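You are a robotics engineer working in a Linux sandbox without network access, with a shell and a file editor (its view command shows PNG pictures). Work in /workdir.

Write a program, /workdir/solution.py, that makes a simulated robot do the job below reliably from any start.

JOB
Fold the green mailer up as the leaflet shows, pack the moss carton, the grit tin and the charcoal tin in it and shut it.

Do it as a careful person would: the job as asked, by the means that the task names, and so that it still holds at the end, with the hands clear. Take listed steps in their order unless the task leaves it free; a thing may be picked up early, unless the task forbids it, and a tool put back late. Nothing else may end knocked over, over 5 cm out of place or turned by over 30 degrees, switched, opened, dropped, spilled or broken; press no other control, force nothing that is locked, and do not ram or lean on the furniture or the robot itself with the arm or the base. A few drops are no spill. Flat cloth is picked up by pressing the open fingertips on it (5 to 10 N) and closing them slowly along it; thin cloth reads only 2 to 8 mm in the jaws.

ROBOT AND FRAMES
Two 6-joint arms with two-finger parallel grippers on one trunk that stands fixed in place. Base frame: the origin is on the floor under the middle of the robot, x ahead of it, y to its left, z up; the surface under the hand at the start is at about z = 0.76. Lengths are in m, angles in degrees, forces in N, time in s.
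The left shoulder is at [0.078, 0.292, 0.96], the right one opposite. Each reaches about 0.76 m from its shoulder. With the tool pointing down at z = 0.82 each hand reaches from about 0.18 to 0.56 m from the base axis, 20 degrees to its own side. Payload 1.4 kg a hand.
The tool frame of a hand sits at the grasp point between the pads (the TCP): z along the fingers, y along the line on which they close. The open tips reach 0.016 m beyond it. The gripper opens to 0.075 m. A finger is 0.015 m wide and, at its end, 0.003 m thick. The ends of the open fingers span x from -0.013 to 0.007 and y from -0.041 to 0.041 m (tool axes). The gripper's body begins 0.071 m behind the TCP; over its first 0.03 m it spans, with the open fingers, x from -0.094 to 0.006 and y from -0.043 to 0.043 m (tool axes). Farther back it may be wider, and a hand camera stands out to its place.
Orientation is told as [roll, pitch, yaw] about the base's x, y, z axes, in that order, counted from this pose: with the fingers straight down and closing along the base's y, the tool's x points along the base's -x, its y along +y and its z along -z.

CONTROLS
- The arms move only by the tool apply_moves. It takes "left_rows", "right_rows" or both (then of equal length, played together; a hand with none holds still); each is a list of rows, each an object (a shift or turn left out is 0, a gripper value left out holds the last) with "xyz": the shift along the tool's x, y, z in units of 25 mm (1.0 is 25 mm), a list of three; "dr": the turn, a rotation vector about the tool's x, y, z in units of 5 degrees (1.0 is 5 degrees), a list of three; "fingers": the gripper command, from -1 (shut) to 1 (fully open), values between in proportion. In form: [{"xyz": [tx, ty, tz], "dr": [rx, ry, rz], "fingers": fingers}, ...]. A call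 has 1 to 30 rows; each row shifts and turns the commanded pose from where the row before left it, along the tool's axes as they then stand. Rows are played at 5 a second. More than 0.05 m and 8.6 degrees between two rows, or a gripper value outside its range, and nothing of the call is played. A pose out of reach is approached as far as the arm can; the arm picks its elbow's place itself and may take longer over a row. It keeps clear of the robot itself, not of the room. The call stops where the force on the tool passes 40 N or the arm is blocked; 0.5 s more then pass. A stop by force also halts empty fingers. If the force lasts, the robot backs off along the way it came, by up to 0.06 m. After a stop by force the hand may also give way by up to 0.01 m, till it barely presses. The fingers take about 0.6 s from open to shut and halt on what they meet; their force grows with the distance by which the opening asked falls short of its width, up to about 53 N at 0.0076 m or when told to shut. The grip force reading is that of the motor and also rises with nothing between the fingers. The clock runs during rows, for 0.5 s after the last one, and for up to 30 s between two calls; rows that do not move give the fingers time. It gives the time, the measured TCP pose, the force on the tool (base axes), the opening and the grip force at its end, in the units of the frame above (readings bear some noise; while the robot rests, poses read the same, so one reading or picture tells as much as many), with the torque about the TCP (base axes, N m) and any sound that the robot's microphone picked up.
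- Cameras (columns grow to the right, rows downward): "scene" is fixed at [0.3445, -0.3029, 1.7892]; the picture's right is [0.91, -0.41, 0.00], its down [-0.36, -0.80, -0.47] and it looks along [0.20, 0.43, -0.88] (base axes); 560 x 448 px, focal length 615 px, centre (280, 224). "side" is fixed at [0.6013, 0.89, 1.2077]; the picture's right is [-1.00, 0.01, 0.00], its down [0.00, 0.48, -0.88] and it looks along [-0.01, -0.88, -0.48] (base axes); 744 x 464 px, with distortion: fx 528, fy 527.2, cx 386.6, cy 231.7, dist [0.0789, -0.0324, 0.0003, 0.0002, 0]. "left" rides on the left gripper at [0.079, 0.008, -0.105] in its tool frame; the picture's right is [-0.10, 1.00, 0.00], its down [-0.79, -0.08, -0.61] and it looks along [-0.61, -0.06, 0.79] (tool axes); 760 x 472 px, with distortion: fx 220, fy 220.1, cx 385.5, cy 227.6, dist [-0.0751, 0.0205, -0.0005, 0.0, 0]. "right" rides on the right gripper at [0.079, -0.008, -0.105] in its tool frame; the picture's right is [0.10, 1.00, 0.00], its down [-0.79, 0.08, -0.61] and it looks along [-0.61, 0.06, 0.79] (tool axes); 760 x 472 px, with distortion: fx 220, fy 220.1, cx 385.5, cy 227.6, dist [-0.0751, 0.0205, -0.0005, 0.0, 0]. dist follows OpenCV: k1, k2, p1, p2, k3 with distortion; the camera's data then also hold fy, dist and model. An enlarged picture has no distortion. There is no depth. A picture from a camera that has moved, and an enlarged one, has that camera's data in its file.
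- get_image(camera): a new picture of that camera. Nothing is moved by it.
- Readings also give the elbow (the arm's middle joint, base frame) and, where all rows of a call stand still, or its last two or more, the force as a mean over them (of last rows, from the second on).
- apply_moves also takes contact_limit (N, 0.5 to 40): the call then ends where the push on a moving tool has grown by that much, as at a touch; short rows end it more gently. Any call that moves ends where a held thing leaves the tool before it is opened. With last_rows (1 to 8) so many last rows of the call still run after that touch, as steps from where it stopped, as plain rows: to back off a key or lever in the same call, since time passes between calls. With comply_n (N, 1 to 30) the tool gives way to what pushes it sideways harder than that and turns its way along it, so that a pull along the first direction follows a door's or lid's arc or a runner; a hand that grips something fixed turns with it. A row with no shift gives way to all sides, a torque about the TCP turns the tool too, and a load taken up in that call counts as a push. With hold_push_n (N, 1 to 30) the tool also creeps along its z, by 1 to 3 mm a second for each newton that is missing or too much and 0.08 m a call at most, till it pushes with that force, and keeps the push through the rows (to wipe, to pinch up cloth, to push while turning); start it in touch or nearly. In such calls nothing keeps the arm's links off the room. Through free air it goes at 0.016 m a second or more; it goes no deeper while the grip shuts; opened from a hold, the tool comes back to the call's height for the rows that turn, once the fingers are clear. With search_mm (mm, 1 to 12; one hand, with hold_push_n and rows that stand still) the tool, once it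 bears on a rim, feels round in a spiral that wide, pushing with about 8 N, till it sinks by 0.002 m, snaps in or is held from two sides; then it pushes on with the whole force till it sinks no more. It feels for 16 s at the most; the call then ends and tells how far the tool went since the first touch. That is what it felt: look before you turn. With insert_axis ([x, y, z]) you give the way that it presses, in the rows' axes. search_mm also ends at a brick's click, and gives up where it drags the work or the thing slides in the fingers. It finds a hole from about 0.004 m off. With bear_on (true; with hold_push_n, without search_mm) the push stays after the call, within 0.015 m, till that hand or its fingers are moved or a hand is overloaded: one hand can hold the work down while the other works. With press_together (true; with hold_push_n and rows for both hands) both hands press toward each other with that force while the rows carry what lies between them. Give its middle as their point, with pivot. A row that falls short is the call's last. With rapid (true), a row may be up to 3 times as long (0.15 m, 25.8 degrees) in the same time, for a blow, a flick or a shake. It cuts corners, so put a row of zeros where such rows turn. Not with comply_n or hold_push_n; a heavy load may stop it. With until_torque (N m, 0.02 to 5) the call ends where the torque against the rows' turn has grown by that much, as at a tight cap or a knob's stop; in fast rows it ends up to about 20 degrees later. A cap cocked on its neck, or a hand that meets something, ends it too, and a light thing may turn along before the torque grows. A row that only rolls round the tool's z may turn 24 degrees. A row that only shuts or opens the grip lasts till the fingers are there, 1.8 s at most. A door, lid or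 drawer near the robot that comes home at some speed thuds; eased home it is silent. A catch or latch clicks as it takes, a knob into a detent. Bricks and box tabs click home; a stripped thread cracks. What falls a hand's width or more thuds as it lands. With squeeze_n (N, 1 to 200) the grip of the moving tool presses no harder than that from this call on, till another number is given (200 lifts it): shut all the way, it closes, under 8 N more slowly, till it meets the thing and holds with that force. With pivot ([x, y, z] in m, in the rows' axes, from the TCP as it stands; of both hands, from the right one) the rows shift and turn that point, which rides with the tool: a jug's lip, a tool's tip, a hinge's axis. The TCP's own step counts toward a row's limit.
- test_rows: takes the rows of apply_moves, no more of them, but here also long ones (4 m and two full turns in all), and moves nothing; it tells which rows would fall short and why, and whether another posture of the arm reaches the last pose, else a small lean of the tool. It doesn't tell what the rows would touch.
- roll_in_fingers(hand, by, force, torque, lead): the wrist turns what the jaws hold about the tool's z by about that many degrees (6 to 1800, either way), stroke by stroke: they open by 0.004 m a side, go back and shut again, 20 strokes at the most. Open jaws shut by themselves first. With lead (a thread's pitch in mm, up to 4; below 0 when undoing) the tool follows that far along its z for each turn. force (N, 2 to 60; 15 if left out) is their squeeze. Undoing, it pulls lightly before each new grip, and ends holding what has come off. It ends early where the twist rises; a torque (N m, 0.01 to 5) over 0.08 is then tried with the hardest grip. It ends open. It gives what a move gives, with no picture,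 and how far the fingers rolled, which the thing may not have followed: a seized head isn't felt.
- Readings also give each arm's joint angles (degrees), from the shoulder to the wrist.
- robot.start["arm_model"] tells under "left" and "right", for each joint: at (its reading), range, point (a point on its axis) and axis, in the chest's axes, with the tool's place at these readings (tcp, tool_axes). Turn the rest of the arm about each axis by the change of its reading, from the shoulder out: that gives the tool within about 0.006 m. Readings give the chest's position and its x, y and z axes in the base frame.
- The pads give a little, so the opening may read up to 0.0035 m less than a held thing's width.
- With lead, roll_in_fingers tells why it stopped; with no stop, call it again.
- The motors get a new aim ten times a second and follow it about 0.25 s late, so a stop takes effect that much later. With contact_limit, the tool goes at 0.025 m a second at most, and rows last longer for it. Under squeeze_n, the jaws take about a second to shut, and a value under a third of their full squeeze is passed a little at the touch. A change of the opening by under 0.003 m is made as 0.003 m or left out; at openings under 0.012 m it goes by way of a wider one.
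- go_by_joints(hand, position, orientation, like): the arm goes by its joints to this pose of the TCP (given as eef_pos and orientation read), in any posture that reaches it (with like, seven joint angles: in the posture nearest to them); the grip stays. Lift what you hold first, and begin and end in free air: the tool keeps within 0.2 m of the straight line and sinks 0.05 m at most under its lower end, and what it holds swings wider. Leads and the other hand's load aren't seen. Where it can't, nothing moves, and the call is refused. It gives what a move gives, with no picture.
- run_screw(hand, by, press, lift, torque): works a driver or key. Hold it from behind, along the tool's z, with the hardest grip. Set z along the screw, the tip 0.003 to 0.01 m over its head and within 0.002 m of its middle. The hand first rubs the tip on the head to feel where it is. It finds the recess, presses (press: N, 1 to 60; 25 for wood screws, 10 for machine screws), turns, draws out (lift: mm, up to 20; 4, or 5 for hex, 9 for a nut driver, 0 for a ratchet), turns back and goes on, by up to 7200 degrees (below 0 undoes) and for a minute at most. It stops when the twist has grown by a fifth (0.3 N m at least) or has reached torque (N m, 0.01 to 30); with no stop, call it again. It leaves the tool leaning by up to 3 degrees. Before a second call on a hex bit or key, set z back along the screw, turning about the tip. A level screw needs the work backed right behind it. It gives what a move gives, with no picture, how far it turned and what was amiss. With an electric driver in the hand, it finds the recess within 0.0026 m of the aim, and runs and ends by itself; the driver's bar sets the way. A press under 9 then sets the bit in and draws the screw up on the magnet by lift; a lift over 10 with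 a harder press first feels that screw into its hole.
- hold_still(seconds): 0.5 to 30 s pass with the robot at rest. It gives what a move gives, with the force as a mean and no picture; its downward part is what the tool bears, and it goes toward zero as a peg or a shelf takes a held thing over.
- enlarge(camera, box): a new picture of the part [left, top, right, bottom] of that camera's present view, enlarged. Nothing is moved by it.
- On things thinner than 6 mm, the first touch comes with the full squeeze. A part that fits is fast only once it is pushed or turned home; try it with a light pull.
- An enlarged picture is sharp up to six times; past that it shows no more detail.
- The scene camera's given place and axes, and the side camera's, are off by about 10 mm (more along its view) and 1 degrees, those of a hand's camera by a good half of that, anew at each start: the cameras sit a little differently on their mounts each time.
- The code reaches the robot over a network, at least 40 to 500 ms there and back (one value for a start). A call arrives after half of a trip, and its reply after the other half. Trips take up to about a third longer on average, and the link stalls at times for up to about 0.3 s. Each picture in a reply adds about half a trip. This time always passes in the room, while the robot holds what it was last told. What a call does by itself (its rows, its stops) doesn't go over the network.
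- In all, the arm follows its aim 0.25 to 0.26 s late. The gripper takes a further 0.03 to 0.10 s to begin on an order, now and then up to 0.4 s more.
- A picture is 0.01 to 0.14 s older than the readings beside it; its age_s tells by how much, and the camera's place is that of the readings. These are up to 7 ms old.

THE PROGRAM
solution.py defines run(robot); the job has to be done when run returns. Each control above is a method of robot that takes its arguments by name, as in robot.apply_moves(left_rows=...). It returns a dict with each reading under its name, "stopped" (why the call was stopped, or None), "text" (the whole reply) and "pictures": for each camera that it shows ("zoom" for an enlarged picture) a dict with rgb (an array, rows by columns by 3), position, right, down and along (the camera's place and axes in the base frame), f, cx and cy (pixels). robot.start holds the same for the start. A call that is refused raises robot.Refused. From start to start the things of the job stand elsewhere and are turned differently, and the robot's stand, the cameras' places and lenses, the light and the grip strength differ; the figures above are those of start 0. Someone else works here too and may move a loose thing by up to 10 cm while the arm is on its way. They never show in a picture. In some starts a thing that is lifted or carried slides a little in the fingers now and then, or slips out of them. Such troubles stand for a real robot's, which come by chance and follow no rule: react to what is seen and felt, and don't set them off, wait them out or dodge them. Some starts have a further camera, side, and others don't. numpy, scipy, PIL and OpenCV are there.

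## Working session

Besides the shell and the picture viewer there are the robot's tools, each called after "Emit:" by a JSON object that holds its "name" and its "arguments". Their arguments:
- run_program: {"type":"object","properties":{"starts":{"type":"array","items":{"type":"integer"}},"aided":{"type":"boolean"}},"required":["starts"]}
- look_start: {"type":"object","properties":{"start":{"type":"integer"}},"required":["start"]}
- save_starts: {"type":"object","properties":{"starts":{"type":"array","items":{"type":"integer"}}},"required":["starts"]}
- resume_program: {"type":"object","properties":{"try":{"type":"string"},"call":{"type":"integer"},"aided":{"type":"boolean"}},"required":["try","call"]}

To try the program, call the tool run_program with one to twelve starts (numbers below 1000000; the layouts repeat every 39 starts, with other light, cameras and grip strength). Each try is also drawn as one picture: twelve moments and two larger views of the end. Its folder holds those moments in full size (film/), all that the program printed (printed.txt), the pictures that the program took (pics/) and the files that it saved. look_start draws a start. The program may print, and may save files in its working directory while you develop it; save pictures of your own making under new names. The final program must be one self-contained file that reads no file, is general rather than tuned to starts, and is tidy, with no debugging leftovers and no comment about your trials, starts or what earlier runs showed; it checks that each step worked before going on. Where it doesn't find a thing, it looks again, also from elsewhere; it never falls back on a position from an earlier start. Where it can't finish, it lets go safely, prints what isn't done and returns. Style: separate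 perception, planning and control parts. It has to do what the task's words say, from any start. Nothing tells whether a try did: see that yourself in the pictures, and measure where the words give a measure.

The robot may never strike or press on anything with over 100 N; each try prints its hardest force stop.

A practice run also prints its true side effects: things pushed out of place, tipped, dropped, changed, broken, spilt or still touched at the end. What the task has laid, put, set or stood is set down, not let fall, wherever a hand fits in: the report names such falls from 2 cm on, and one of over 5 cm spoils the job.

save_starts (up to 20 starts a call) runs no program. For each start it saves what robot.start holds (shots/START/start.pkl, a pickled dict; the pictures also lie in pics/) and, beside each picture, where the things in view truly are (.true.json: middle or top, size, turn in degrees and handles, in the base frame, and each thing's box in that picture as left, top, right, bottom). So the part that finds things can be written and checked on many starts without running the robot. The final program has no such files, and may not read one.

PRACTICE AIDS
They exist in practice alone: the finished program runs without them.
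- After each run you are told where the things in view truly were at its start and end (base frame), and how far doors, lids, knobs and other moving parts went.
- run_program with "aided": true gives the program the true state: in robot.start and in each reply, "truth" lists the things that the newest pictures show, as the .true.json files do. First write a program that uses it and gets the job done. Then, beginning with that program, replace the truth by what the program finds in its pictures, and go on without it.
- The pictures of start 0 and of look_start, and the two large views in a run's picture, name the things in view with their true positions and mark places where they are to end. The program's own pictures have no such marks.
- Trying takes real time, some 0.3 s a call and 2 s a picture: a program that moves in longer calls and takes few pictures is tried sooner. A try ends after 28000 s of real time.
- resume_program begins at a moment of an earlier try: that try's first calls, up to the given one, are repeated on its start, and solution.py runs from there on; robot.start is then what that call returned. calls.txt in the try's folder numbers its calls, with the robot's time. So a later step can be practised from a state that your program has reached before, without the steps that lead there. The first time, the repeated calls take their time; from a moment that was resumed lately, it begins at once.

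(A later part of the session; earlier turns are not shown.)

```bash
cd /workdir; echo "--- 20"; ./lg 065_start20 261 368 | cut -c1-200
```

```text
--- 20
261 457s LOOK ag0.84 [449 92] -3 e1.1/0.0 mv3 FR=90 BA=61 lfe=93 lbe=83 rfe=90 rbe=92 ro=36 rt=17(3) ri=-10(1)
== lock the right inner wall 261 457s
264 roll_over r [20 -56 70] e[2 -1 3] P[0.3 0.3 -3.8] op 41.7 | box [-0.6 -1] 0 FR=90 BA=61 lfe=92 lbe=84 rfe=90 rbe=98 ro=90 rt=63 ri=30
265 let_go l [-57 45 37] e[0 1 2] P[0.1 -0.4 -0.6] op 2.5
267 let_go l [-56 45 87] e[-2 2 -4] P[-0.3 0.5 2.4] op 32.5
270 473s LOOK ag0.89 [449 92] -3 e1.2/0.1 mv0 FR=91 BA=61 lfe=92 lbe=83 rfe=90 rbe=92(98) ro=91 rt=64 ri=30
274 478s LOOK ag0.82 [449 92] -3 e1.2/0.1 mv0 FR=90 BA=61 lfe=92? lbe=84 rfe=90 rbe=98 ro=91 rt=66(63) ri=28
275 grip l [44 94 48] e[-2 1 -4] P[-0.2 0.1 1.9] op 32.5
277 run l [21 91 35] e[0 0 -1] P[-1.1 0.2 2.1] op 2.2
278 bear_down l [21 91 35] e[2 0 1] P[-1.3 0.3 -6] op 2.2
281 488s LOOK ag0.75 [451 93] -2 e1.0/-0.0 mv4 TILT2 FR=87? BA=91? lfe=91 lbe=89 rfe=90 rbe=92 ro=91 rt=72 ri=31
283 roll_over r [20 -72 22] e[2 1 6] P[2.5 -0.4 -4.5] op 26.9 | box [-0.2 0] 0 BA=91 lfe=92 lbe=89 rfe=90 rbe=90 ro=89 rt=98 ri=63
285 latch r [20 -90 16] e[3 1 11] P[1.7 1.0 -2.9] op 8.7 | box [0.8 1.1] 1 lfe=92 lbe=89 rfe=90 rbe=90 ro=90.0 rt=71.3 ri=108.8
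287 latch r [-39 -89 70] e[4 5 2] P[-0.3 0.2 -21] op 9.8 | box [-1.3 2] 2 BA=90 lfe=91 lbe=88 rfe=90 rbe=90 ro=89.8 rt=81.7 ri=98.6
289 latch r [-39 -89 70] e[0 2 0] P[0.1 -0.1 -0.7] op 12.3 | box [-1.3 2] 2 BA=90 lfe=91 lbe=88 rfe=90 rbe=90 ro=89.6 rt=82.5 ri=96.8
291 latch r [20 -90 16] e[0 2 1] P[0.6 0.1 -1.0] op 30.2 | box [-1.3 2] 2 BA=90 lfe=91 lbe=88 rfe=90 rbe=90 ro=89.6 rt=82.5 ri=96.8
293 roll_over r [20 -90 86] e[-1 0 -6] P[-0.6 -0.2 0.5] op 30.2 | box [-1.3 2] 2 lfe=91 lbe=88 rfe=90 rbe=90 ro=89.6 rt=82.5 ri=96.8
295 let_go l [21 91 35] e[-2 3 -2] P[-1.2 -0.1 1.7] op 2.2
297 let_go l [18 91 84] e[-2 1 -4] P[-2.0 0.0 2.8] op 32.2
301 515s LOOK ag0.83 [449 95] -1 e1.4/0.4 mv5 FR=89 BA=90? lfe=91 lbe=85
== set the mailer where both hands reach it 301 515s
305 521s LOOK ag0.78 [449 95] -1 e1.1/0.2 mv1 FR=90 BA=89 lfe=92 lbe=85? rt=90(82) ri=90(97)
306 grip r [-57 -30 37] e[3 0 2] P[0.0 0.2 -1.8] op 30.2
308 run r [-57 -30 37] e[2 3 2] P[-0.2 -0.1 -1.4] op 2.5
309 run r [-57 -30 37] e[4 5 3] P[-0.1 -0.3 -2.8] op 2.5
310 run r [-57 -30 37] e[6 7 5] P[-0.1 -0.3 -3.5] op 2.5
312 let_go r [-58 -30 87] e[-2 -2 -6] P[-0.6 0.1 3.7] op 32.5
315 533s LOOK ag0.83 [412 -6] 0 e1.0/-0.3 mv4 FR=90 BA=89 lfe=91 lbe=86? rt=90(82) ri=90(97)
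== raise the left side wall 315 533s
319 538s LOOK ag0.87 [412 -7] 0 e0.4/-0.3 mv1 FR=89? BA=90? lfe=90? lbe=85? rt=90(82) ri=90(97)
323 543s LOOK ag0.86 [412 -7] 0 e0.7/-0.4 mv0 FR=90 BA=90 lfe=91 lbe=85? rt=90(82) ri=90(97)
324 grip r [0 -90 32] e[1 1 2] P[0.7 0.2 -0.6] op 40.3
326 run r [0 -90 32] e[4 4 2] P[0.4 0.0 -0.8] op 8.7
327 run r [0 -90 32] e[7 6 4] P[-0.4 -0.4 -0.4] op 8.7
328 run r [0 -90 32] e[9 8 8] P[-0.2 -0.3 -1.1] op 8.7
331 552s LOOK ag0.79 [411 -8] 0 e2.5/-0.4 mv3 TILT2 FR=88 BA=90 lfe=90 lbe=84 rt=90(82) ri=90(98)
333 tilt r [0 -90 32] e[4 4 2] P[-1.2 -0.4 1.1] op 8.7
334 raise_side l [0 194 -58] e[0 2 -1] P[0.1 -1.6 -0.8] op 0.0
335 tilt r [0 -90 32] e[1 1 2] P[-1.9 -0.9 2.7] op 8.7
336 bear_down r [0 -90 32] e[2 3 2] P[0.7 0.4 -13] op 8.7
337 raise_side l [0 175 55] e[-3 1 -2] P[0.1 -0.3 0.3] op 0.0
340 568s LOOK ag0.78 [410 -9] -1 e0.5/0.4 mv2 FR=90 BA=90? lfe=91 lbe=86? lo=40 lt=5 rt=90(82) ri=90(98)
== lock the left inner wall 340 568s
341 bear_down r [0 -90 32] e[2 3 2] P[0.5 0.3 -13] op 8.7
344 roll_over l [20 56 70] e[-4 4 -4] P[-1.0 0.7 -1.7] op 41.7 | box [0.1 -0.5] 0 lfe=91 lbe=89 lo=89 lt=94 li=11
347 581s LOOK ag0.77 [410 -8] 0 e0.9/0.4 mv0 FR=90? BA=89? lfe=90 lbe=90 lo=89 lt=70(95) li=35(11) rt=90(82) ri=90(98)
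349 roll_over l [20 72 22] e[3 -1 5] P[1.5 1.4 -4.0] op 26.9 | box [0.1 -0.9] 0 BA=90 lfe=90 lbe=90 lo=89 lt=98 li=63
351 latch l [20 90 16] e[2 -7 9] P[-1.5 1.6 1.4] op 20.7 | box [0.1 -0.9] 0 BA=90 lfe=90 lbe=90 lo=89 lt=90 li=75
353 latch l [20 90 9] e[4 -1 7] P[-0.3 -0.2 -1.4] op 8.4 | box [0.1 -2.9] 0 BA=87 lfe=90 lbe=90 lo=90.0 lt=69.7 li=110.4
355 latch l [-39 90 70] e[6 -2 1] P[-4.1 1.5 -15] op 9.5 | box [0.1 -2.9] 0 BA=89 lfe=90 lbe=90 lo=89.6 lt=85.9 li=94.5
357 latch l [-39 90 70] e[1 0 0] P[-1.9 0.8 2.0] op 12.0 | box [0.1 -2.9] 0 lfe=90 lbe=90 lo=89.6 lt=86.4 li=93.2
359 latch l [20 90 16] e[0 -1 1] P[-0.8 0.4 0.5] op 30.5 | box [0.1 -2.9] 0 lfe=90 lbe=90 lo=89.6 lt=86.2 li=93.1
361 roll_over l [20 90 86] e[-2 2 -4] P[-2.3 0.4 3.0] op 30.5 | box [0.1 -2.9] 0 lfe=90 lbe=90 lo=89.6 lt=86.2 li=93.1
363 let_go r [0 -90 32] e[2 0 1] P[0.1 0.2 -0.7] op 8.7
365 let_go r [0 -90 82] e[-1 -1 -4] P[-0.4 -0.0 0.3] op 39.5
```

```bash
cd /workdir; echo "--- 11"; ./lg 065_start11 431 562 | cut -c1-165; echo "--- 20"; ./lg 065_start20 485 651 | cut -c1-165
```

```text
--- 11
== bend the tuck flap 431 747s
435 753s LOOK ag0.83 [422 72] -5 e3.0/-0.6 mv0 FR=87 BA=91 LI=-4 lt=90(83) li=90(97)
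436 grip l [-58 20 37] e[2 1 2] P[0.4 -1.2 -1.7] op 32.7
438 run l [-58 20 37] e[0 1 2] P[0.7 -1.5 -2.4] op 2.4
439 bear_down l [-58 20 37] e[1 1 2] P[0.5 -0.8 -14] op 2.4
442 761s LOOK ag0.77 [422 72] -5 e0.8/-0.7 mv0 TILT1 FR=88 BA=89 lt=90(83) li=90(97)
445 bend_tuck r [59 -40 209] e[2 0 6] P[0.3 1.2 -1.5] op 31.8 | box [-0.6 0.5] 1 FR=89 BA=89
448 bend_tuck r [66 -40 173] e[1 -3 3] P[2.3 0.2 -0.6] op 2.1 | box [0.4 0.6] 1 FR=88 BA=84 LI=-15 TU=100
450 bend_tuck r [31 -40 195] e[3 -2 1] P[-1.6 -1.0 0.3] op 2.1 | box [0.4 0.6] 1 FR=88 BA=88 LI=-2 TU=59
453 bend_tuck r [31 -40 195] e[2 1 1] P[-2.5 -1.9 1.6] op 20.1 | box [0.4 0.6] 1 FR=88 BA=89 TU=53
456 781s LOOK ag0.80 [422 72] -5 e0.1/-0.5 mv1 FR=88 BA=88 TU=54 lt=90(83) li=90(97)
== bend the right wing 456 781s
459 curl_wing r [22 -92 131] e[5 -3 -1] P[-0.4 3.7 1.4] op 49.8 | box [-0.9 -0.1] 1 FR=88 rw=65
461 curl_wing r [46 -44 130] e[2 -6 1] P[0.4 3.6 0.9] op 17.1 | box [0.9 2.1] 2 FR=88 LI=-5 TU=53 rw=156
463 curl_wing r [-2 -114 132] e[2 1 -1] P[0.7 0.2 3.7] op 71.7 | box [0.9 2.1] 2 FR=88 rw=85
466 796s LOOK ag0.82 [424 74] -4 e0.8/-0.6 mv4 FR=88 BA=90? TU=54? lt=90(83) li=90(97) rw=86
== bend the left wing 466 796s
468 let_go l [-58 20 37] e[1 1 1] P[0.2 -0.9 -1.4] op 2.4
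470 let_go l [-59 20 87] e[-1 2 -3] P[0.2 -0.8 -0.9] op 32.4
474 811s LOOK ag0.83 [426 74] -4 e3.2/-0.7 mv3 FR=87 BA=92? LI=-5 TU=54 lt=90(83) li=90(97) rw=86
478 816s LOOK ag0.78 [426 74] -4 e2.6/-0.7 mv1 FR=87 BA=92 LI=-5(-2) TU=54 lt=90(83) rw=86
479 grip r [-59 -20 37] e[3 0 4] P[0.3 1.4 -0.4] op 31.8
481 run r [-59 -20 37] e[2 0 3] P[0.2 0.8 -0.0] op 2.4
482 bear_down r [-59 -20 37] e[3 1 4] P[0.1 1.0 -12] op 2.4
485 826s LOOK ag0.80 [430 72] -4 e1.9/-0.9 mv4 TILT2 FR=86 BA=92 TU=54? lt=90(83) li=90(97) rw=87
488 curl_wing l [15 92 130] e[8 10 -1] P[-1.9 -5 -0.6] op 50.1 | box [-2.1 1.5] 1 FR=91 lw=36 rw=85
490 curl_wing l [40 44 129] e[8 8 4] P[-1.1 -3.3 -0.9] op 16.8 | box [0.2 -2.3] -1 FR=91 LI=9 TU=52 lw=26
492 curl_wing l [-9 114 130] e[6 0 6] P[-2.1 0.6 -0.4] op 71.4 | box [-20.9 12.3] 8 FR=91 BA=91 LI=10 lw=26 rw=80
496 840s LOOK ag0.58 [408 83] 3 e3.0/-0.2 mv38 TILT5 FR=90 BA=93 LI=12 TU=53? lt=90(83) lw=27 rw=79
== bend the left wing 496 840s
499 curl_wing l [-3 82 116] e[3 4 -1] P[-0.5 -3.8 -0.6] op 50.4 | box [5.2 -2.3] -2 FR=90 lw=47
501 curl_wing l [22 44 123] e[18 12 1] P[-4.8 -4.2 -0.6] op 15.9 | box [9.8 -10.6] -7 FR=91 LI=12 lw=20
503 curl_wing l [-25 114 110] e[0 -1 2] P[-0.4 0.7 0.2] op 72.3 | box [7.9 -8.5] -5 FR=89 lw=36
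507 857s LOOK ag0.65 [418 75] -2 e1.6/-0.5 mv23 FR=88 BA=93? TU=53? lt=90(83) li=90(97) lw=36 rw=78?
== bend the left wing 507 857s
510 curl_wing l [9 79 127] e[-1 1 -3] P[0.1 -2.1 0.0] op 50.4 | box [-1.6 -0.2] 0 FR=89 lw=97
512 curl_wing l [35 44 128] e[5 11 -1] P[0.5 -6 -0.6] op 15.6 | box [0.5 -2.1] -1 FR=89 TU=51 lw=156
514 curl_wing l [-13 114 127] e[1 -2 2] P[-0.1 1.0 0.3] op 72.3 | box [0.5 -2.1] -1 FR=89 lw=85
517 874s LOOK ag0.70 [420 74] -4 e1.3/-0.6 mv5 FR=88 BA=92? TU=52? lt=90(83) li=90(96) lw=86 rw=79?
== shut the lid 517 874s
519 let_go r [-59 -20 37] e[-6 0 3] P[1.9 3.0 -3.4] op 2.4
521 let_go r [-60 -20 87] e[0 -2 -2] P[0.8 2.3 -2.4] op 32.4
525 890s LOOK ag0.76 [422 73] -3 e4.1/-0.3 mv3 FR=86 BA=94? TU=52 lt=90(83) li=90(96) lw=85 rw=80
529 895s LOOK ag0.70 [419 73] -3 e1.2/-0.2 mv3 FR=89? BA=92 TU=53 lt=90(83) lw=84 rw=81
531 shut r [18 -35 232] e[2 -2 3] P[0.0 1.3 -1.3] op 47.4 | box [-4.1 -0.1] 0 BA=91 TU=51 lw=85 rw=79
533 shut r [18 -35 202] e[3 0 0] P[-0.0 1.1 -1.1] op 47.4 | box [-4.1 -0.1] 0 BA=91 LI=2 TU=53 lw=85 rw=79
535 shut r [11 -35 189] e[6 -1 1] P[-0.4 1.2 -2.3] op 47.4 | box [-4.1 -0.1] 0 BA=91 LI=7 TU=59 lw=85 rw=79
537 shut r [8 -35 176] e[3 -1 3] P[0.2 2.0 -4.5] op 47.4 | box [-4.1 -0.1] 0 BA=91 LI=9 TU=81 lw=85 rw=79
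539 shut r [-1 -35 161] e[-1 0 8] P[0.5 1.6 -4.6] op 47.4 | box [-4.1 -0.1] 0 FR=89 BA=91 LI=9 TU=97 lw=85 rw=79
541 shut r [-28 -35 136] e[5 2 10] P[-1.0 2.6 -6] op 47.1 | box [-4.1 -0.1] 0 FR=89 BA=91 LI=19 TU=109 lw=85 rw=79
543 shut r [-42 -35 112] e[7 4 11] P[-0.2 2.5 -6] op 46.8 | box [-4.1 -0.1] 0 FR=89 BA=91 LI=32 TU=116 lw=87 rw=86
545 shut r [-48 -35 93] e[5 4 11] P[0.9 3.2 -7] op 47.1 | box [-4.1 -0.1] 0 FR=89 BA=91 LI=44 TU=120 lw=88 rw=88
547 shut r [-51 -35 77] e[4 5 14] P[1.4 3.5 -7] op 47.1 | box [-4.1 -0.1] 0 FR=89 BA=91 LI=52 TU=121 lw=88 rw=88
549 shut r [-14 -35 90] e[10 6 12] P[-0.8 0.2 -3.1] op 60.9 | box [-5.1 -0.2] 0 FR=89 BA=91 LI=59 TU=97 lw=88 rw=88
551 shut r [-18 -35 76] e[8 4 9] P[-1.1 -0.5 -2.8] op 60.6 | box [-5.1 -0.2] 0 FR=89 BA=91.2 LI=77.3 TU=69 lw=89 rw=89
553 shut r [-18 -35 63] e[8 4 13] P[0.1 1.4 -7] op 60.6 | box [-5.1 -0.2] 0 FR=90 BA=91.2 LI=85.0 TU=58 lw=89 rw=89
555 shut r [-18 -35 63] e[7 5 11] P[0.6 1.8 -17] op 60.6 | box [-5.1 -0.2] 0 FR=91 BA=91.2 LI=86.4 TU=51 lw=89 rw=89
557 shut r [-18 -35 63] e[7 5 11] P[0.3 1.2 -2.7] op 60.6 | box [-5.1 -0.2] 0 FR=91 BA=91.2 LI=86.2 TU=52 lw=89 rw=89
559 shut r [-18 -35 103] e[3 0 -2] P[-0.6 -0.4 0.5] op 60.6 | box [-6.1 -0.3] -1 FR=91 BA=91 LI=64 TU=56 lw=88 rw=88
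--- 20
485 789s LOOK ag0.82 [415 -13] -2 e0.3/-0.2 mv0 FR=90 BA=88 TU=54 ri=90(97)
== bend the right wing 485 789s
488 curl_wing r [23 -91 132] e[1 -4 -5] P[1.5 4.6 0.6] op 50.1 | box [-0.1 0.3] 0 FR=90 rw=68
490 curl_wing r [48 -44 130] e[1 -6 -2] P[1.3 3.7 1.6] op 17.6 | box [0.9 1.3] 1 FR=89 LI=-6 TU=53 rw=156
492 curl_wing r [-1 -114 134] e[-1 0 -1] P[0.6 -0.5 0.9] op 71.7 | box [0.9 1.3] 0 FR=89 rw=84
495 804s LOOK ag0.84 [417 -11] -1 e0.3/0.5 mv3 FR=90 BA=89? LI=-4? TU=54? rt=90(82) ri=90(97) rw=86
== bend the left wing 495 804s
497 let_go l [-57 20 37] e[0 2 0] P[-0.6 0.6 1.7] op 2.2
499 let_go l [-57 20 87] e[-3 2 -4] P[-0.7 1.4 3.7] op 32.2
503 818s LOOK ag0.86 [417 -12] -2 e0.8/0.4 mv1 FR=89? BA=90? LI=-4? TU=54 rt=90(82) ri=90(97) rw=86
507 824s LOOK ag0.84 [417 -12] -1 e1.0/0.5 mv0 FR=89 BA=90 LI=-3 TU=53 rt=90(82) ri=90(97) rw=87
508 grip r [-57 -20 37] e[2 -1 2] P[0.3 1.5 -1.3] op 31.6
510 run r [-57 -20 37] e[1 -1 1] P[0.4 1.6 -1.4] op 2.2
511 bear_down r [-57 -20 37] e[3 0 2] P[0.2 1.2 -13] op 2.2
514 832s LOOK ag0.80 [420 -12] -1 e0.4/-0.3 mv3 FR=89 BA=90 LI=-4? TU=54? rt=90(82) ri=90(97) rw=86
517 curl_wing l [21 93 132] e[7 10 -4] P[-2.1 -5 -0.3] op 50.1 | box [-0.1 0.3] -1 FR=91 lw=38
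519 curl_wing l [45 44 130] e[10 8 2] P[-2.1 -2.3 0.1] op 16.8 | box [1.9 -3.7] -2 FR=91 LI=7 TU=52 lw=23
521 curl_wing l [-3 114 133] e[7 -1 2] P[-2.7 1.6 1.0] op 71.7 | box [-15.2 12.2] 5 FR=91 LI=11 lw=30 rw=77
525 846s LOOK ag0.70 [405 -1] 4 e0.9/0.0 mv28 TILT3 FR=89 BA=94? LI=10 TU=55? lw=29 rt=90(82) ri=90(97) rw=77
== bend the left wing 525 846s
529 curl_wing l [-4 81 117] e[8 4 1] P[0.1 -4.6 1.5] op 49.6 | box [3.8 -4.1] -3 FR=89 lw=31
531 curl_wing l [21 44 123] e[18 8 2] P[-2.8 -2.4 0.6] op 17.4 | box [6.2 -11.3] -6 FR=91 LI=11 lw=23
533 curl_wing l [-26 114 111] e[0 0 -4] P[-0.6 1.1 1.2] op 72.5 | box [5.4 -9.2] -5 FR=90 lw=30
536 868s LOOK ag0.58 [426 -10] -1 e14.3/-0.2 mv32 FR=89 BA=101? LI=-6? TU=51? lw=31 rt=90(82) ri=90(97) rw=78?
== bend the left wing 536 868s
539 curl_wing l [-4 80 123] e[-3 0 -2] P[0.1 -1.6 -0.2] op 50.4 | box [-14.3 0.3] 0 FR=90 lw=96
541 curl_wing l [22 44 126] e[1 6 0] P[-0.4 -2.4 -0.2] op 17.1 | box [-14.3 -0.7] 0 FR=90 LI=3 TU=51 lw=160
543 curl_wing l [-27 114 121] e[-3 -1 -4] P[-1.1 2.1 1.5] op 72.2 | box [-14.3 -0.7] 0 FR=90 lw=87
546 885s LOOK ag0.78 [413 -10] -1 e1.4/-0.3 mv13 FR=91 BA=93? TU=52? lw=86 rt=90(82) ri=90(97) rw=77?
== shut the lid 546 885s
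548 let_go r [-57 -20 37] e[-4 1 1] P[0.9 1.0 -1.8] op 2.2
550 let_go r [-57 -20 87] e[-4 -1 -3] P[-0.2 -0.8 0.6] op 32.2
554 901s LOOK ag0.80 [413 -10] -1 e1.1/-0.3 mv1 FR=90? BA=92? TU=52 lw=85 rt=90(82) ri=90(97) rw=79
558 906s LOOK ag0.80 [413 -10] -1 e1.1/-0.2 mv0 FR=90 BA=92 TU=52 lw=85 rt=90(82) ri=90(97) rw=79
560 shut r [17 -10 231] e[-2 -4 1] P[-0.3 -0.7 2.8] op 47.3 | box [-0.6 0.9] 0 FR=90 BA=91 LI=2 TU=51 lw=87 rw=77
562 shut r [17 -10 201] e[0 -2 0] P[-0.1 0.2 0.4] op 47.3 | box [-0.6 0.9] 0 FR=90 BA=91 LI=2 TU=58 lw=87 rw=77
564 shut r [10 -10 188] e[-1 -2 -1] P[-0.0 0.0 -0.3] op 47.3 | box [-0.6 0.9] 0 FR=90 BA=91 LI=4 TU=76 lw=87 rw=77
566 shut r [8 -10 175] e[-3 -2 -2] P[0.3 -0.1 -1.1] op 47.3 | box [-0.6 0.9] 0 FR=90 BA=91 LI=6 TU=94 lw=87 rw=77
568 shut r [-1 -10 160] e[-2 -2 3] P[0.3 0.5 -2.4] op 47.3 | box [-0.6 0.9] 0 FR=90 BA=91 LI=12 TU=102 lw=87 rw=77
570 shut r [-24 -10 139] e[8 -1 8] P[-1.9 1.6 -6] op 44.8 | box [-0.6 0.9] 0 FR=90 BA=91 LI=17 TU=112 lw=87 rw=78
572 shut r [-39 -10 115] e[18 2 14] P[-1.9 1.7 -5] op 44.8 | box [-0.6 0.9] 0 FR=90 BA=91 LI=22 TU=123 lw=87 rw=82
574 shut r [-45 -10 96] e[28 5 20] P[-2.6 1.6 -5] op 45.1 | box [-0.6 0.9] 0 FR=90 BA=91 LI=22 TU=133 lw=87 rw=82
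576 shut r [-48 -10 80] e[26 6 21] P[-1.8 1.9 -6] op 45.4 | box [-0.6 0.9] 0 FR=90 BA=91 LI=30 TU=134 lw=87 rw=86
578 shut r [-12 -10 92] e[36 5 29] P[-4.6 0.5 -3.5] op 62.7 | box [-1.6 0.9] 0 FR=90 BA=91 LI=25 TU=105 lw=87 rw=85
580 shut r [-15 -10 78] e[43 9 32] P[-4.4 0.8 -5] op 62.4 | box [-3.6 2.9] -1 FR=90 BA=91 LI=23 TU=111 lw=87 rw=84
582 shut r [-16 -10 65] e[48 10 41] P[-2.2 3.2 -11] op 62.2 | box [-3.6 2.9] -1 FR=90 BA=91 LI=21 TU=115 lw=87 rw=84
584 shut r [-16 -10 65] e[48 10 40] P[-0.4 4.1 -21] op 62.2 | box [-3.6 2.9] -1 FR=90 BA=91 LI=21 TU=115 lw=87 rw=84
586 shut r [-16 -10 65] e[49 10 40] P[-2.9 3.2 -7] op 62.4 | box [-3.6 2.9] -1 FR=90 BA=91 LI=21 TU=115 lw=87 rw=84
STOP 587 row 8 (right hand): the held thing left the tool; the commanded pose is now the measured one ('l', [1.0, -1.0], [0.0, 0.0]) ('r', [1.0, -1.0], [0.0, 0.0])
589 shut r [-16 -10 105] e[16 4 5] P[-2.8 -1.2 1.9] op 62.2 | box [-46.6 -3.3] -1 FR=90 BA=91 LI=11 TU=113 lw=87 rw=84
anchor 590 l [-0.2 -1. 0.6] [0.1 -0.1 0]
anchor 592 r [-0.8 0.9 1.8] [-0.1 0.3 -0.3]
595 942s LOOK ag0.85 [419 -107] -33 e1.6/0.1 mv148 FR=90 BA=90 LI=7 TU=73(69) lw=85? rt=90(82) ri=90(97) rw=87
== set the mailer where both hands reach it 595 942s
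599 950s LOOK ag0.81 [420 -107] -33 e1.3/0.0 mv0 FR=90 BA=91 LI=6 TU=78(73) lt=90(86) lw=85? rt=90(82) ri=90(97) rw=85
600 grip r [-56 -55 37] e[0 2 3] P[0.2 0.4 -0.4] op 31.6
602 run r [-56 -55 37] e[3 0 3] P[-0.3 0.7 -1.3] op 2.5
603 run r [-56 -55 37] e[7 0 6] P[0.5 3.0 -4.7] op 2.5
604 run r [-56 -55 37] e[10 0 9] P[0.8 4.4 -7] op 2.5
606 let_go r [-56 -55 87] e[0 -1 -3] P[-0.1 -0.2 0.8] op 32.5
609 963s LOOK ag0.81 [417 -14] -1 e0.9/-0.3 mv10 FR=90 BA=91 LI=6 TU=77 lt=90(86) lw=84? rt=90(82) ri=90(97) rw=87
== shut the lid 609 963s
613 968s LOOK ag0.85 [417 -14] -1 e0.9/-0.4 mv0 FR=90? BA=91? LI=5? TU=78(75) lt=90(86) lw=84 rt=90(82) ri=90(97) rw=88(84)
617 974s LOOK ag0.84 [416 -15] -1 e1.1/-0.4 mv0 FR=90 BA=91 LI=6 TU=76 lt=90(86) lw=84 rt=90(82) ri=90(97) rw=87
619 shut r [0 -10 210] e[-2 -1 1] P[-0.1 -0.9 2.7] op 47.3 | box [-0.3 0.8] 0 FR=90 BA=89 LI=9 TU=75 lw=86 rw=84
621 shut r [0 -10 180] e[-1 -1 0] P[0.1 0.2 -0.0] op 47.6 | box [-0.3 0.8] 0 FR=90 BA=89 LI=9 TU=80 lw=86 rw=84
623 shut r [0 -10 180] e[-2 -2 -1] P[0.1 -0.2 0.2] op 47.6 | box [-0.3 0.8] 0 FR=90 BA=89 LI=9 TU=82 lw=86 rw=84
625 shut r [0 -10 171] e[-2 -2 -1] P[0.2 -0.1 -1.1] op 47.6 | box [-0.3 0.8] 0 FR=90 BA=89 LI=10 TU=93 lw=86 rw=84
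627 shut r [-7 -10 155] e[-2 -1 -1] P[0.2 -0.2 -0.9] op 47.6 | box [-0.3 0.8] 0 FR=90 BA=90 LI=16 TU=106 lw=86 rw=84
629 shut r [-23 -10 140] e[-1 -1 0] P[-1.1 0.2 -2.7] op 45.1 | box [-1.3 0.8] 0 FR=90 BA=91 LI=25 TU=111 lw=86 rw=85
631 shut r [-38 -10 116] e[2 -1 6] P[-0.1 1.7 -5] op 45.1 | box [-1.3 0.8] 0 FR=90 BA=91 LI=36 TU=112 lw=87 rw=88
633 shut r [-44 -10 97] e[1 0 5] P[0.7 2.0 -6] op 45.1 | box [-1.3 0.8] 0 FR=90 BA=91 LI=48 TU=115 lw=88 rw=88
635 shut r [-47 -10 82] e[-2 0 4] P[1.9 2.3 -7] op 45.1 | box [-1.3 0.8] 0 FR=90 BA=91 LI=62 TU=113 lw=88 rw=88
637 shut r [-11 -10 93] e[10 2 7] P[-1.5 0.1 -2.0] op 62.2 | box [-1.3 0.8] 0 FR=90 BA=91 LI=59 TU=106 lw=88 rw=88
639 shut r [-15 -10 78] e[9 2 5] P[-1.7 -0.2 -1.9] op 62.2 | box [-1.3 0.8] 0 FR=89 BA=91.2 LI=76.2 TU=101 lw=89 rw=89
641 shut r [-16 -10 66] e[8 2 2] P[-1.8 -0.5 -2.5] op 62.2 | box [-1.3 0.8] 0 FR=89 BA=91.2 LI=91.2 TU=88 lw=89 rw=89
643 shut r [-16 -10 66] e[8 2 2] P[-1.0 0.1 -13] op 62.2 | box [-1.3 0.8] 0 FR=89 BA=91.2 LI=91.3 TU=88 lw=89 rw=89
645 shut r [-16 -10 66] e[5 0 2] P[-0.6 0.5 -0.3] op 62.2 | box [-1.3 0.8] 0 FR=89 BA=91.2 LI=91.2 TU=88 rw=89
647 shut r [-16 -10 106] e[-1 -3 -5] P[-0.9 -0.5 3.1] op 61.9 | box [-1.3 0.8] 0 FR=89 BA=91.2 LI=91.2 TU=88 rw=89
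651 1006s LOOK ag0.88 [416 -15] -1 e1.2/-0.6 mv1 FR=89? BA=91? LI=95? TU=91? lt=90(86) lw=84(89) rt=90(82) ri=90(97) rw=88
DONE 651 1006s
```

```bash
cd /workdir; echo "--- 15"; ./lg 065_start15 425 556 | cut -c1-165
```

```text
--- 15
== bend the tuck flap 425 732s
429 739s LOOK ag0.79 [400 116] -2 e0.5/0.2 mv1 FR=89 BA=89 lt=90(82) li=90(98) rt=90(83)
430 grip l [-57 20 37] e[3 1 1] P[0.4 -1.6 -2.0] op 32.8
432 run l [-57 20 37] e[1 1 0] P[0.8 -2.2 -2.9] op 2.2
433 bear_down l [-57 20 37] e[2 1 1] P[0.2 -1.2 -13] op 2.2
436 748s LOOK ag0.74 [401 116] -2 e1.3/0.0 mv1 FR=88 BA=90 lt=90(82) li=90(98) rt=90(83) ri=90(96)
439 bend_tuck r [60 -40 209] e[-2 0 5] P[-0.1 -1.0 1.0] op 32.3 | box [-0.9 -0.9] 0 FR=89 BA=89
442 bend_tuck r [68 -40 173] e[-1 -2 4] P[3.5 0.8 -0.9] op 2.0 | box [-0.9 -0.9] 0 FR=89 BA=84 LI=-15 TU=98
444 bend_tuck r [33 -40 196] e[-1 -1 1] P[1.2 1.0 -1.9] op 2.0 | box [-0.9 -0.9] 0 FR=89 BA=89 LI=-2 TU=56
447 bend_tuck r [33 -40 196] e[0 2 0] P[-1.3 -1.3 1.0] op 20.0 | box [-0.9 -0.9] 0 FR=89 BA=89 TU=52
450 768s LOOK ag0.84 [400 116] -3 e1.0/-0.2 mv2 FR=90 BA=88 TU=53 lt=90(82) li=90(98) ri=90(96)
== bend the right wing 450 768s
453 curl_wing r [20 -92 130] e[-1 -2 -2] P[-0.7 2.0 0.1] op 49.9 | box [0.6 -0.8] 0 FR=91 rw=69
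455 curl_wing r [45 -44 130] e[2 -4 -1] P[-0.2 2.1 -0.4] op 15.6 | box [1.5 1.2] 1 FR=89 LI=-2 TU=52 rw=161
457 curl_wing r [-4 -114 131] e[-2 0 -2] P[-0.0 -0.6 -0.1] op 71.7 | box [1.5 1.2] 1 FR=89 rw=89
460 784s LOOK ag0.67 [403 117] -2 e1.2/-0.2 mv5 FR=88 BA=90? TU=52? lt=90(82) li=90(97) rt=90(82) ri=90(97) rw=92
== bend the left wing 460 784s
462 let_go l [-57 20 37] e[1 1 0] P[0.2 -1.2 -1.6] op 2.2
464 let_go l [-58 20 87] e[-3 1 -3] P[0.1 0.0 0.3] op 32.1
468 801s LOOK ag0.63 [403 117] -2 e2.1/-0.4 mv0 FR=88 BA=93 LI=-5(-2) TU=53 lt=90(82) li=90(97) rw=91?
472 806s LOOK ag0.68 [401 118] -2 e0.7/-0.5 mv2 FR=90 BA=92 LI=-4 TU=54? lt=90(82) rt=90(82) ri=90(97) rw=89
473 grip r [-58 -20 37] e[-2 2 1] P[-0.2 -1.9 1.2] op 31.9
475 run r [-58 -20 37] e[-2 2 0] P[-0.1 -1.7 1.3] op 2.2
STOP 476 row 15 (right hand): the arm was blocked; the commanded pose is now the measured one ('l', [-1.0, -1.0], [0.0, 0.0]) ('r', [1.0, 1.0, 4.0], [-0.0, -12.0])
476 bear_down r [-58 -20 37] e[-3 2 1] P[0.0 0.0 0.0] op 2.2
FAILED 476 Bump ['curl_wing', 'hold_rim', 'bear_down', 'follow', 'follow', 'play']
RECOVER 476
481 820s LOOK ag0.69 [399 118] -2 e0.5/0.4 mv4 FR=90 BA=92 LI=-5? TU=54? lt=90(82) li=90(97) rt=90(82) ri=90(97) rw=89
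anchor 482 l [0.1 0.1 0] [0. 0.1 -0.1]
483 ease r [-56 -38 73] e[1 -4 -5] P[-0.6 -0.7 2.2] op 16.3
485 ease r [-80 -466 324] e[0 0 -39] P[0.0 0.0 0.0] op 16.3
anchor 486 r [0. 0. 0.] [0. 0. 0.]
489 838s LOOK ag0.66 [400 118] -2 e1.0/0.4 mv1 FR=89 BA=93(90) LI=-6(-2) TU=54 lt=90(82) li=90(97) rw=90?
== bend the left wing 489 838s
493 844s LOOK ag0.69 [399 118] -2 e0.6/0.4 mv1 FR=89 BA=92 LI=-4 TU=54 lt=90(82) rt=90(82) ri=90(97) rw=89
494 grip r [-57 -20 37] e[0 1 2] P[0.1 0.0 -0.4] op 32.3
496 run r [-57 -20 37] e[-1 1 2] P[0.0 -0.3 -0.0] op 2.2
497 bear_down r [-57 -20 37] e[2 0 3] P[-0.9 -0.6 -12] op 2.2
500 854s LOOK ag0.67 [399 118] -2 e0.5/0.3 mv1 FR=90 BA=92 LI=-5? TU=54? lt=90(82) li=90(97) rt=90(82) ri=90(97) rw=89
503 curl_wing l [16 92 131] e[1 3 -4] P[-1.4 -2.6 0.8] op 50.2 | box [-0.3 -0.4] 0 FR=91 lw=72
505 curl_wing l [41 44 130] e[0 6 -4] P[-0.5 -3.0 0.4] op 17.6 | box [0.7 -1.4] 0 FR=89 TU=51 lw=156
507 curl_wing l [-8 114 132] e[2 -2 1] P[-0.6 1.7 0.8] op 71.5 | box [0.7 -1.4] 0 FR=89 lw=85
510 868s LOOK ag0.78 [399 117] -3 e0.5/-0.6 mv3 FR=90 BA=92? TU=53? lt=90(82) li=90(97) lw=86 rt=90(82) ri=90(97) rw=89?
== shut the lid 510 868s
512 let_go r [-57 -20 37] e[0 1 2] P[-0.0 -0.2 -0.5] op 2.2
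514 let_go r [-58 -20 87] e[-2 -3 -2] P[-0.1 -0.3 0.3] op 32.3
518 884s LOOK ag0.64 [401 116] -3 e1.6/-0.5 mv2 FR=88 BA=93 TU=53 lt=90(82) li=90(97) lw=88(85) rw=90?
522 890s LOOK ag0.66 [401 116] -3 e1.6/-0.3 mv0 FR=88? BA=93 LI=-3(-0) TU=53 lt=90(82) lw=88 rt=90(82) ri=90(97) rw=90
524 shut r [20 -35 232] e[0 -3 2] P[-0.3 -0.4 1.2] op 47.3 | box [-1.6 -0.1] 1 BA=90 TU=51 lw=85 rw=89
526 shut r [20 -35 202] e[3 1 2] P[-0.2 0.4 -0.9] op 47.3 | box [-1.6 -0.1] 1 BA=90 TU=53 lw=85 rw=89
528 shut r [13 -35 190] e[6 0 0] P[-0.5 1.5 -3.3] op 47.3 | box [-1.6 -0.1] 1 BA=91 LI=7 TU=58 lw=85 rw=89
530 shut r [11 -35 177] e[4 0 4] P[-0.4 0.8 -3.6] op 47.3 | box [-1.6 -0.1] 1 BA=91 LI=8 TU=77 lw=85 rw=89
532 shut r [2 -35 162] e[3 0 10] P[-0.1 1.7 -4.8] op 47.3 | box [-1.6 -0.1] 1 FR=89 BA=91 LI=14 TU=89 lw=85 rw=89
534 shut r [-26 -35 137] e[-4 4 7] P[-0.8 0.3 -3.9] op 47.3 | box [-1.6 -0.1] 1 FR=89 BA=91 LI=27 TU=97 lw=86 rw=89
536 shut r [-41 -35 114] e[-5 4 6] P[0.6 1.3 -4.7] op 45.5 | box [-1.6 -0.1] 1 FR=89 BA=91 LI=45 TU=97 lw=88 rw=89
538 shut r [-46 -35 95] e[-6 4 2] P[1.0 0.6 -4.2] op 45.5 | box [2.3 1.1] 1 FR=89 BA=91 LI=61 TU=88 lw=88 rw=89
540 shut r [-49 -35 79] e[-8 4 2] P[2.0 2.2 -6] op 46.0 | box [5.3 1.3] 1 FR=89 BA=91.2 LI=71.4 TU=77 lw=89 rw=89
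542 shut r [-13 -35 91] e[3 0 4] P[-1.1 -0.5 -1.1] op 62.5 | box [5.3 1.3] 2 FR=89 BA=91.2 LI=71.0 TU=56 lw=89 rw=89
544 shut r [-17 -35 77] e[4 0 2] P[-1.4 -1.1 -1.1] op 62.5 | box [5.4 0.3] 2 FR=89 BA=91.2 LI=83.7 TU=56 lw=89 rw=89
546 shut r [-17 -35 64] e[4 1 11] P[0.3 2.3 -8] op 62.3 | box [5.4 0.3] 2 FR=90 BA=91.2 LI=86.2 TU=45 lw=89 rw=89
548 shut r [-17 -35 64] e[4 0 11] P[-0.2 2.1 -18] op 62.3 | box [5.4 0.3] 2 FR=91 BA=91.2 LI=86.9 TU=38 lw=89 rw=89
550 shut r [-17 -35 64] e[3 1 9] P[1.0 2.5 -4.2] op 62.3 | box [5.3 1.3] 2 FR=91 BA=91.2 LI=87.0 TU=39 lw=89 rw=89
552 shut r [-17 -35 104] e[3 0 -2] P[-0.6 -0.8 0.7] op 62.5 | box [5.4 0.3] 1 FR=91 BA=91 LI=67 TU=44 lw=89 rw=89
556 930s LOOK ag0.81 [410 113] 2 e1.6/0.3 mv19 FR=90 BA=92 LI=54 TU=50 lt=90(82) li=90(97) lw=88 rw=91?
== shut the lid 556 930s
```

```bash
cd /workdir; grep -n "heard" runs/065_start20/log.txt | cut -c1-120; ls runs | grep "^05[5-9]\|^06[0-3]"; for r in runs/05[6-9]* runs/06[0-3]*; do n=$(grep -c " shut " $r/log.txt); [ $n -gt 0 ] && { echo $r; grep " shut \|curl_wing\|heard" $r/log.txt | sed 's/  */ /g' | cut -c1-190 | tail -24; }; done
```

```text
415:   KEY 286 heard click, click
417:   TXT 286 heard: click, click
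525:   KEY 354 heard click, click
527:   TXT 354 heard: click, click
055_start22
056_start22
057_start22
058_start22
059_start22
061_start0
061_start11
061_start15
061_start20
061_start7
062_start1
062_start11
062_start15
062_start20
062_start5
062_start9
063_start1
runs/056_start22
== shut 414 690s
426 shut tip [ 16.4 -35.2 191.1] P [-1.3 -0.5 -1.2] op 47.3 g 0.0 box [0. 0.] -0 FR=90 BA=91 LI=13 TU=36 rbe=90 ro=90 rt=90 ri=90 rw=84 tab 85.7
428 shut tip [ 15.3 -36.1 176.7] P [-1.5 -0.5 -2.1] op 47.0 g 0.0 box [0. 0.] -1 FR=90 BA=91 LI=20 TU=33 rbe=90 ro=90 rt=90 ri=90 rw=84 tab 85.7
430 shut tip [ 4.3 -35.1 166.8] P [-0.9 0.3 -3.8] op 47.3 g 0.8 box [-2. -0.1] -1 FR=90 BA=91 LI=27 TU=31 rbe=90 ro=90 rt=90 ri=90 rw=85 tab 85.7
432 shut tip [-35.5 -34.8 129. ] P [ 0.1 -0.3 -2.7] op 47.3 g 0.4 box [-2. -0.1] -1 FR=90 BA=91 LI=57 TU=31 rbe=90 ro=90 rt=90 ri=90 rw=88 tab 85.7
434 shut tip [-56.4 -37.6 76.2] P [-0.5 -0.8 -1.9] op 50.3 g 0.0 box [-1. -0.1] -1 FR=90 BA=91 LI=86 TU=31 rbe=90 ro=90 rt=90 ri=90 rw=89 tab 85.7
436 shut tip [-52.6 -33.5 74.1] P [ 1.2 2. -5.9] op 53.0 g 0.0 box [2.8 4.2] -1 FR=90 BA=91 LI=87 TU=28 rbe=90 ro=90 rt=90 ri=90 rw=89 tab 85.7
438 shut tip [-10.9 -38. 76.3] P [-0.9 -1. -0.2] op 74.7 g 0.1 box [2.8 4.2] -1 FR=90 BA=91 LI=86 TU=30 rbe=90 ro=90 rt=90 ri=90 rw=89 tab 85.7
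440 shut tip [ -7.8 -34.6 73.4] P [ 1.5 2. -15. ] op 74.7 g 0.0 box [6.6 7.4] -1 FR=91 BA=91 LI=88 TU=29 rbe=90 ro=90 rt=90 ri=90 rw=89 tab 85.7
runs/058_start22
== shut 420 698s
429 shut tip [ 17.2 -9.4 190.8] P [-0.2 -0.5 -0.6] op 47.5 g 0.3 box [0. 0.] -0 FR=89 BA=90 LI=3 TU=71 rbe=90 ro=90 rt=88 ri=92 rw=86 tab 85.6
431 shut tip [ 12.3 -9.8 179.1] P [ 0.2 -0.1 -2.4] op 47.5 g 0.6 box [0. 0.] -0 FR=89 BA=90 LI=5 TU=88 rbe=90 ro=90 rt=88 ri=92 rw=86 tab 85.6
433 shut tip [ 5.9 -10.2 165.2] P [ 0.4 0.1 -3.2] op 47.5 g 0.3 box [0. 0.] -0 FR=89 BA=90 LI=10 TU=104 rbe=90 ro=90 rt=88 ri=92 rw=86 tab 85.6
435 shut tip [-17. -9.6 142.4] P [-1.9 0.6 -4.7] op 45.0 g 2.4 box [0. 0.] -0 FR=89 BA=91 LI=20 TU=114 rbe=90 ro=90 rt=88 ri=92 rw=86 tab 85.6
437 shut tip [-49.9 -9.1 86.3] P [-0.7 -1. -2.2] op 47.3 g 3.4 box [-1. -0.] -0 FR=89 BA=91 LI=63 TU=109 rbe=90 ro=90 rt=88 ri=92 rw=88 tab 85.7
439 shut tip [-53.6 -9.3 70.6] P [ 0.9 0.3 -4. ] op 50.5 g 2.2 box [0. 0.] -0 FR=89 BA=91 LI=72 TU=103 rbe=90 ro=90 rt=88 ri=92 rw=89 tab 85.7
441 shut tip [ -3. -11.2 84.7] P [-3.1 -1.6 1.8] op 75.0 g 0.1 box [-21.9 -3.8] -3 FR=88 BA=91 LI=70 TU=102 rbe=90 ro=90 rt=88 ri=92 rw=89 tab 85.6
443 shut tip [ -0.7 -10.4 74.4] P [ 2.1 2.1 -17.7] op 74.7 g 0.0 box [-20.9 -3.7] -3 FR=86 BA=88 LI=88 TU=94 rbe=90 ro=90 rt=87 ri=92 rw=89 tab 85.7
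runs/059_start22
== shut 419 698s
428 shut tip [ 4.3 -10. 167.5] P [ 0.2 0.4 -3.3] op 47.5 g 0.7 box [0. 0.] -0 FR=89 BA=90 LI=11 TU=99 rbe=90 ro=90 rt=88 ri=92 rw=86 tab 85.6
430 shut tip [-18.3 -9. 146.5] P [-1.4 0.3 -3.4] op 44.7 g 2.3 box [0. 0.] -0 FR=89 BA=91 LI=20 TU=108 rbe=90 ro=90 rt=88 ri=92 rw=86 tab 85.6
432 shut tip [-33.3 -8.4 125.4] P [-0. 1.6 -5.4] op 44.7 g 2.1 box [0. 0.] -0 FR=89 BA=91 LI=34 TU=111 rfe=90 ro=90 rt=88 ri=92 rw=87 tab 85.6
435 shut tip [-40. -6.7 105.8] P [ 0.1 0.7 -4.1] op 42.3 g 2.7 box [0. 0.] -0 FR=89 BA=91 LI=47 TU=116 rbe=90 ro=90 rt=88 ri=92 rw=88 tab 85.6
437 shut tip [-47.4 -7.2 88.8] P [ 1.9 1.9 -7.3] op 45.7 g 2.6 box [1. 1.] -0 FR=89 BA=91 LI=60 TU=108 rbe=90 ro=90 rt=88 ri=92 rw=88 tab 85.6
439 shut tip [ 0. -7.3 101.1] P [-1.5 -0.5 -1.2] op 62.0 g 0.3 box [1. 1.] -0 FR=89 BA=91 LI=61 TU=105 rbe=90 ro=90 rt=88 ri=92 rw=88 tab 85.7
441 shut tip [ -8. -11.9 69.9] P [ -1.4 -0.1 -13.1] op 62.0 g 0.0 box [-8.9 -4.3] -1 FR=89 BA=91.2 LI=91.3 TU=88 rbe=90 ro=90 rt=88 ri=92 rw=89 tab 85.7grep: runs/063_start1/log.txt: No such file or directory
bash: [: -gt: unary operator expected
```

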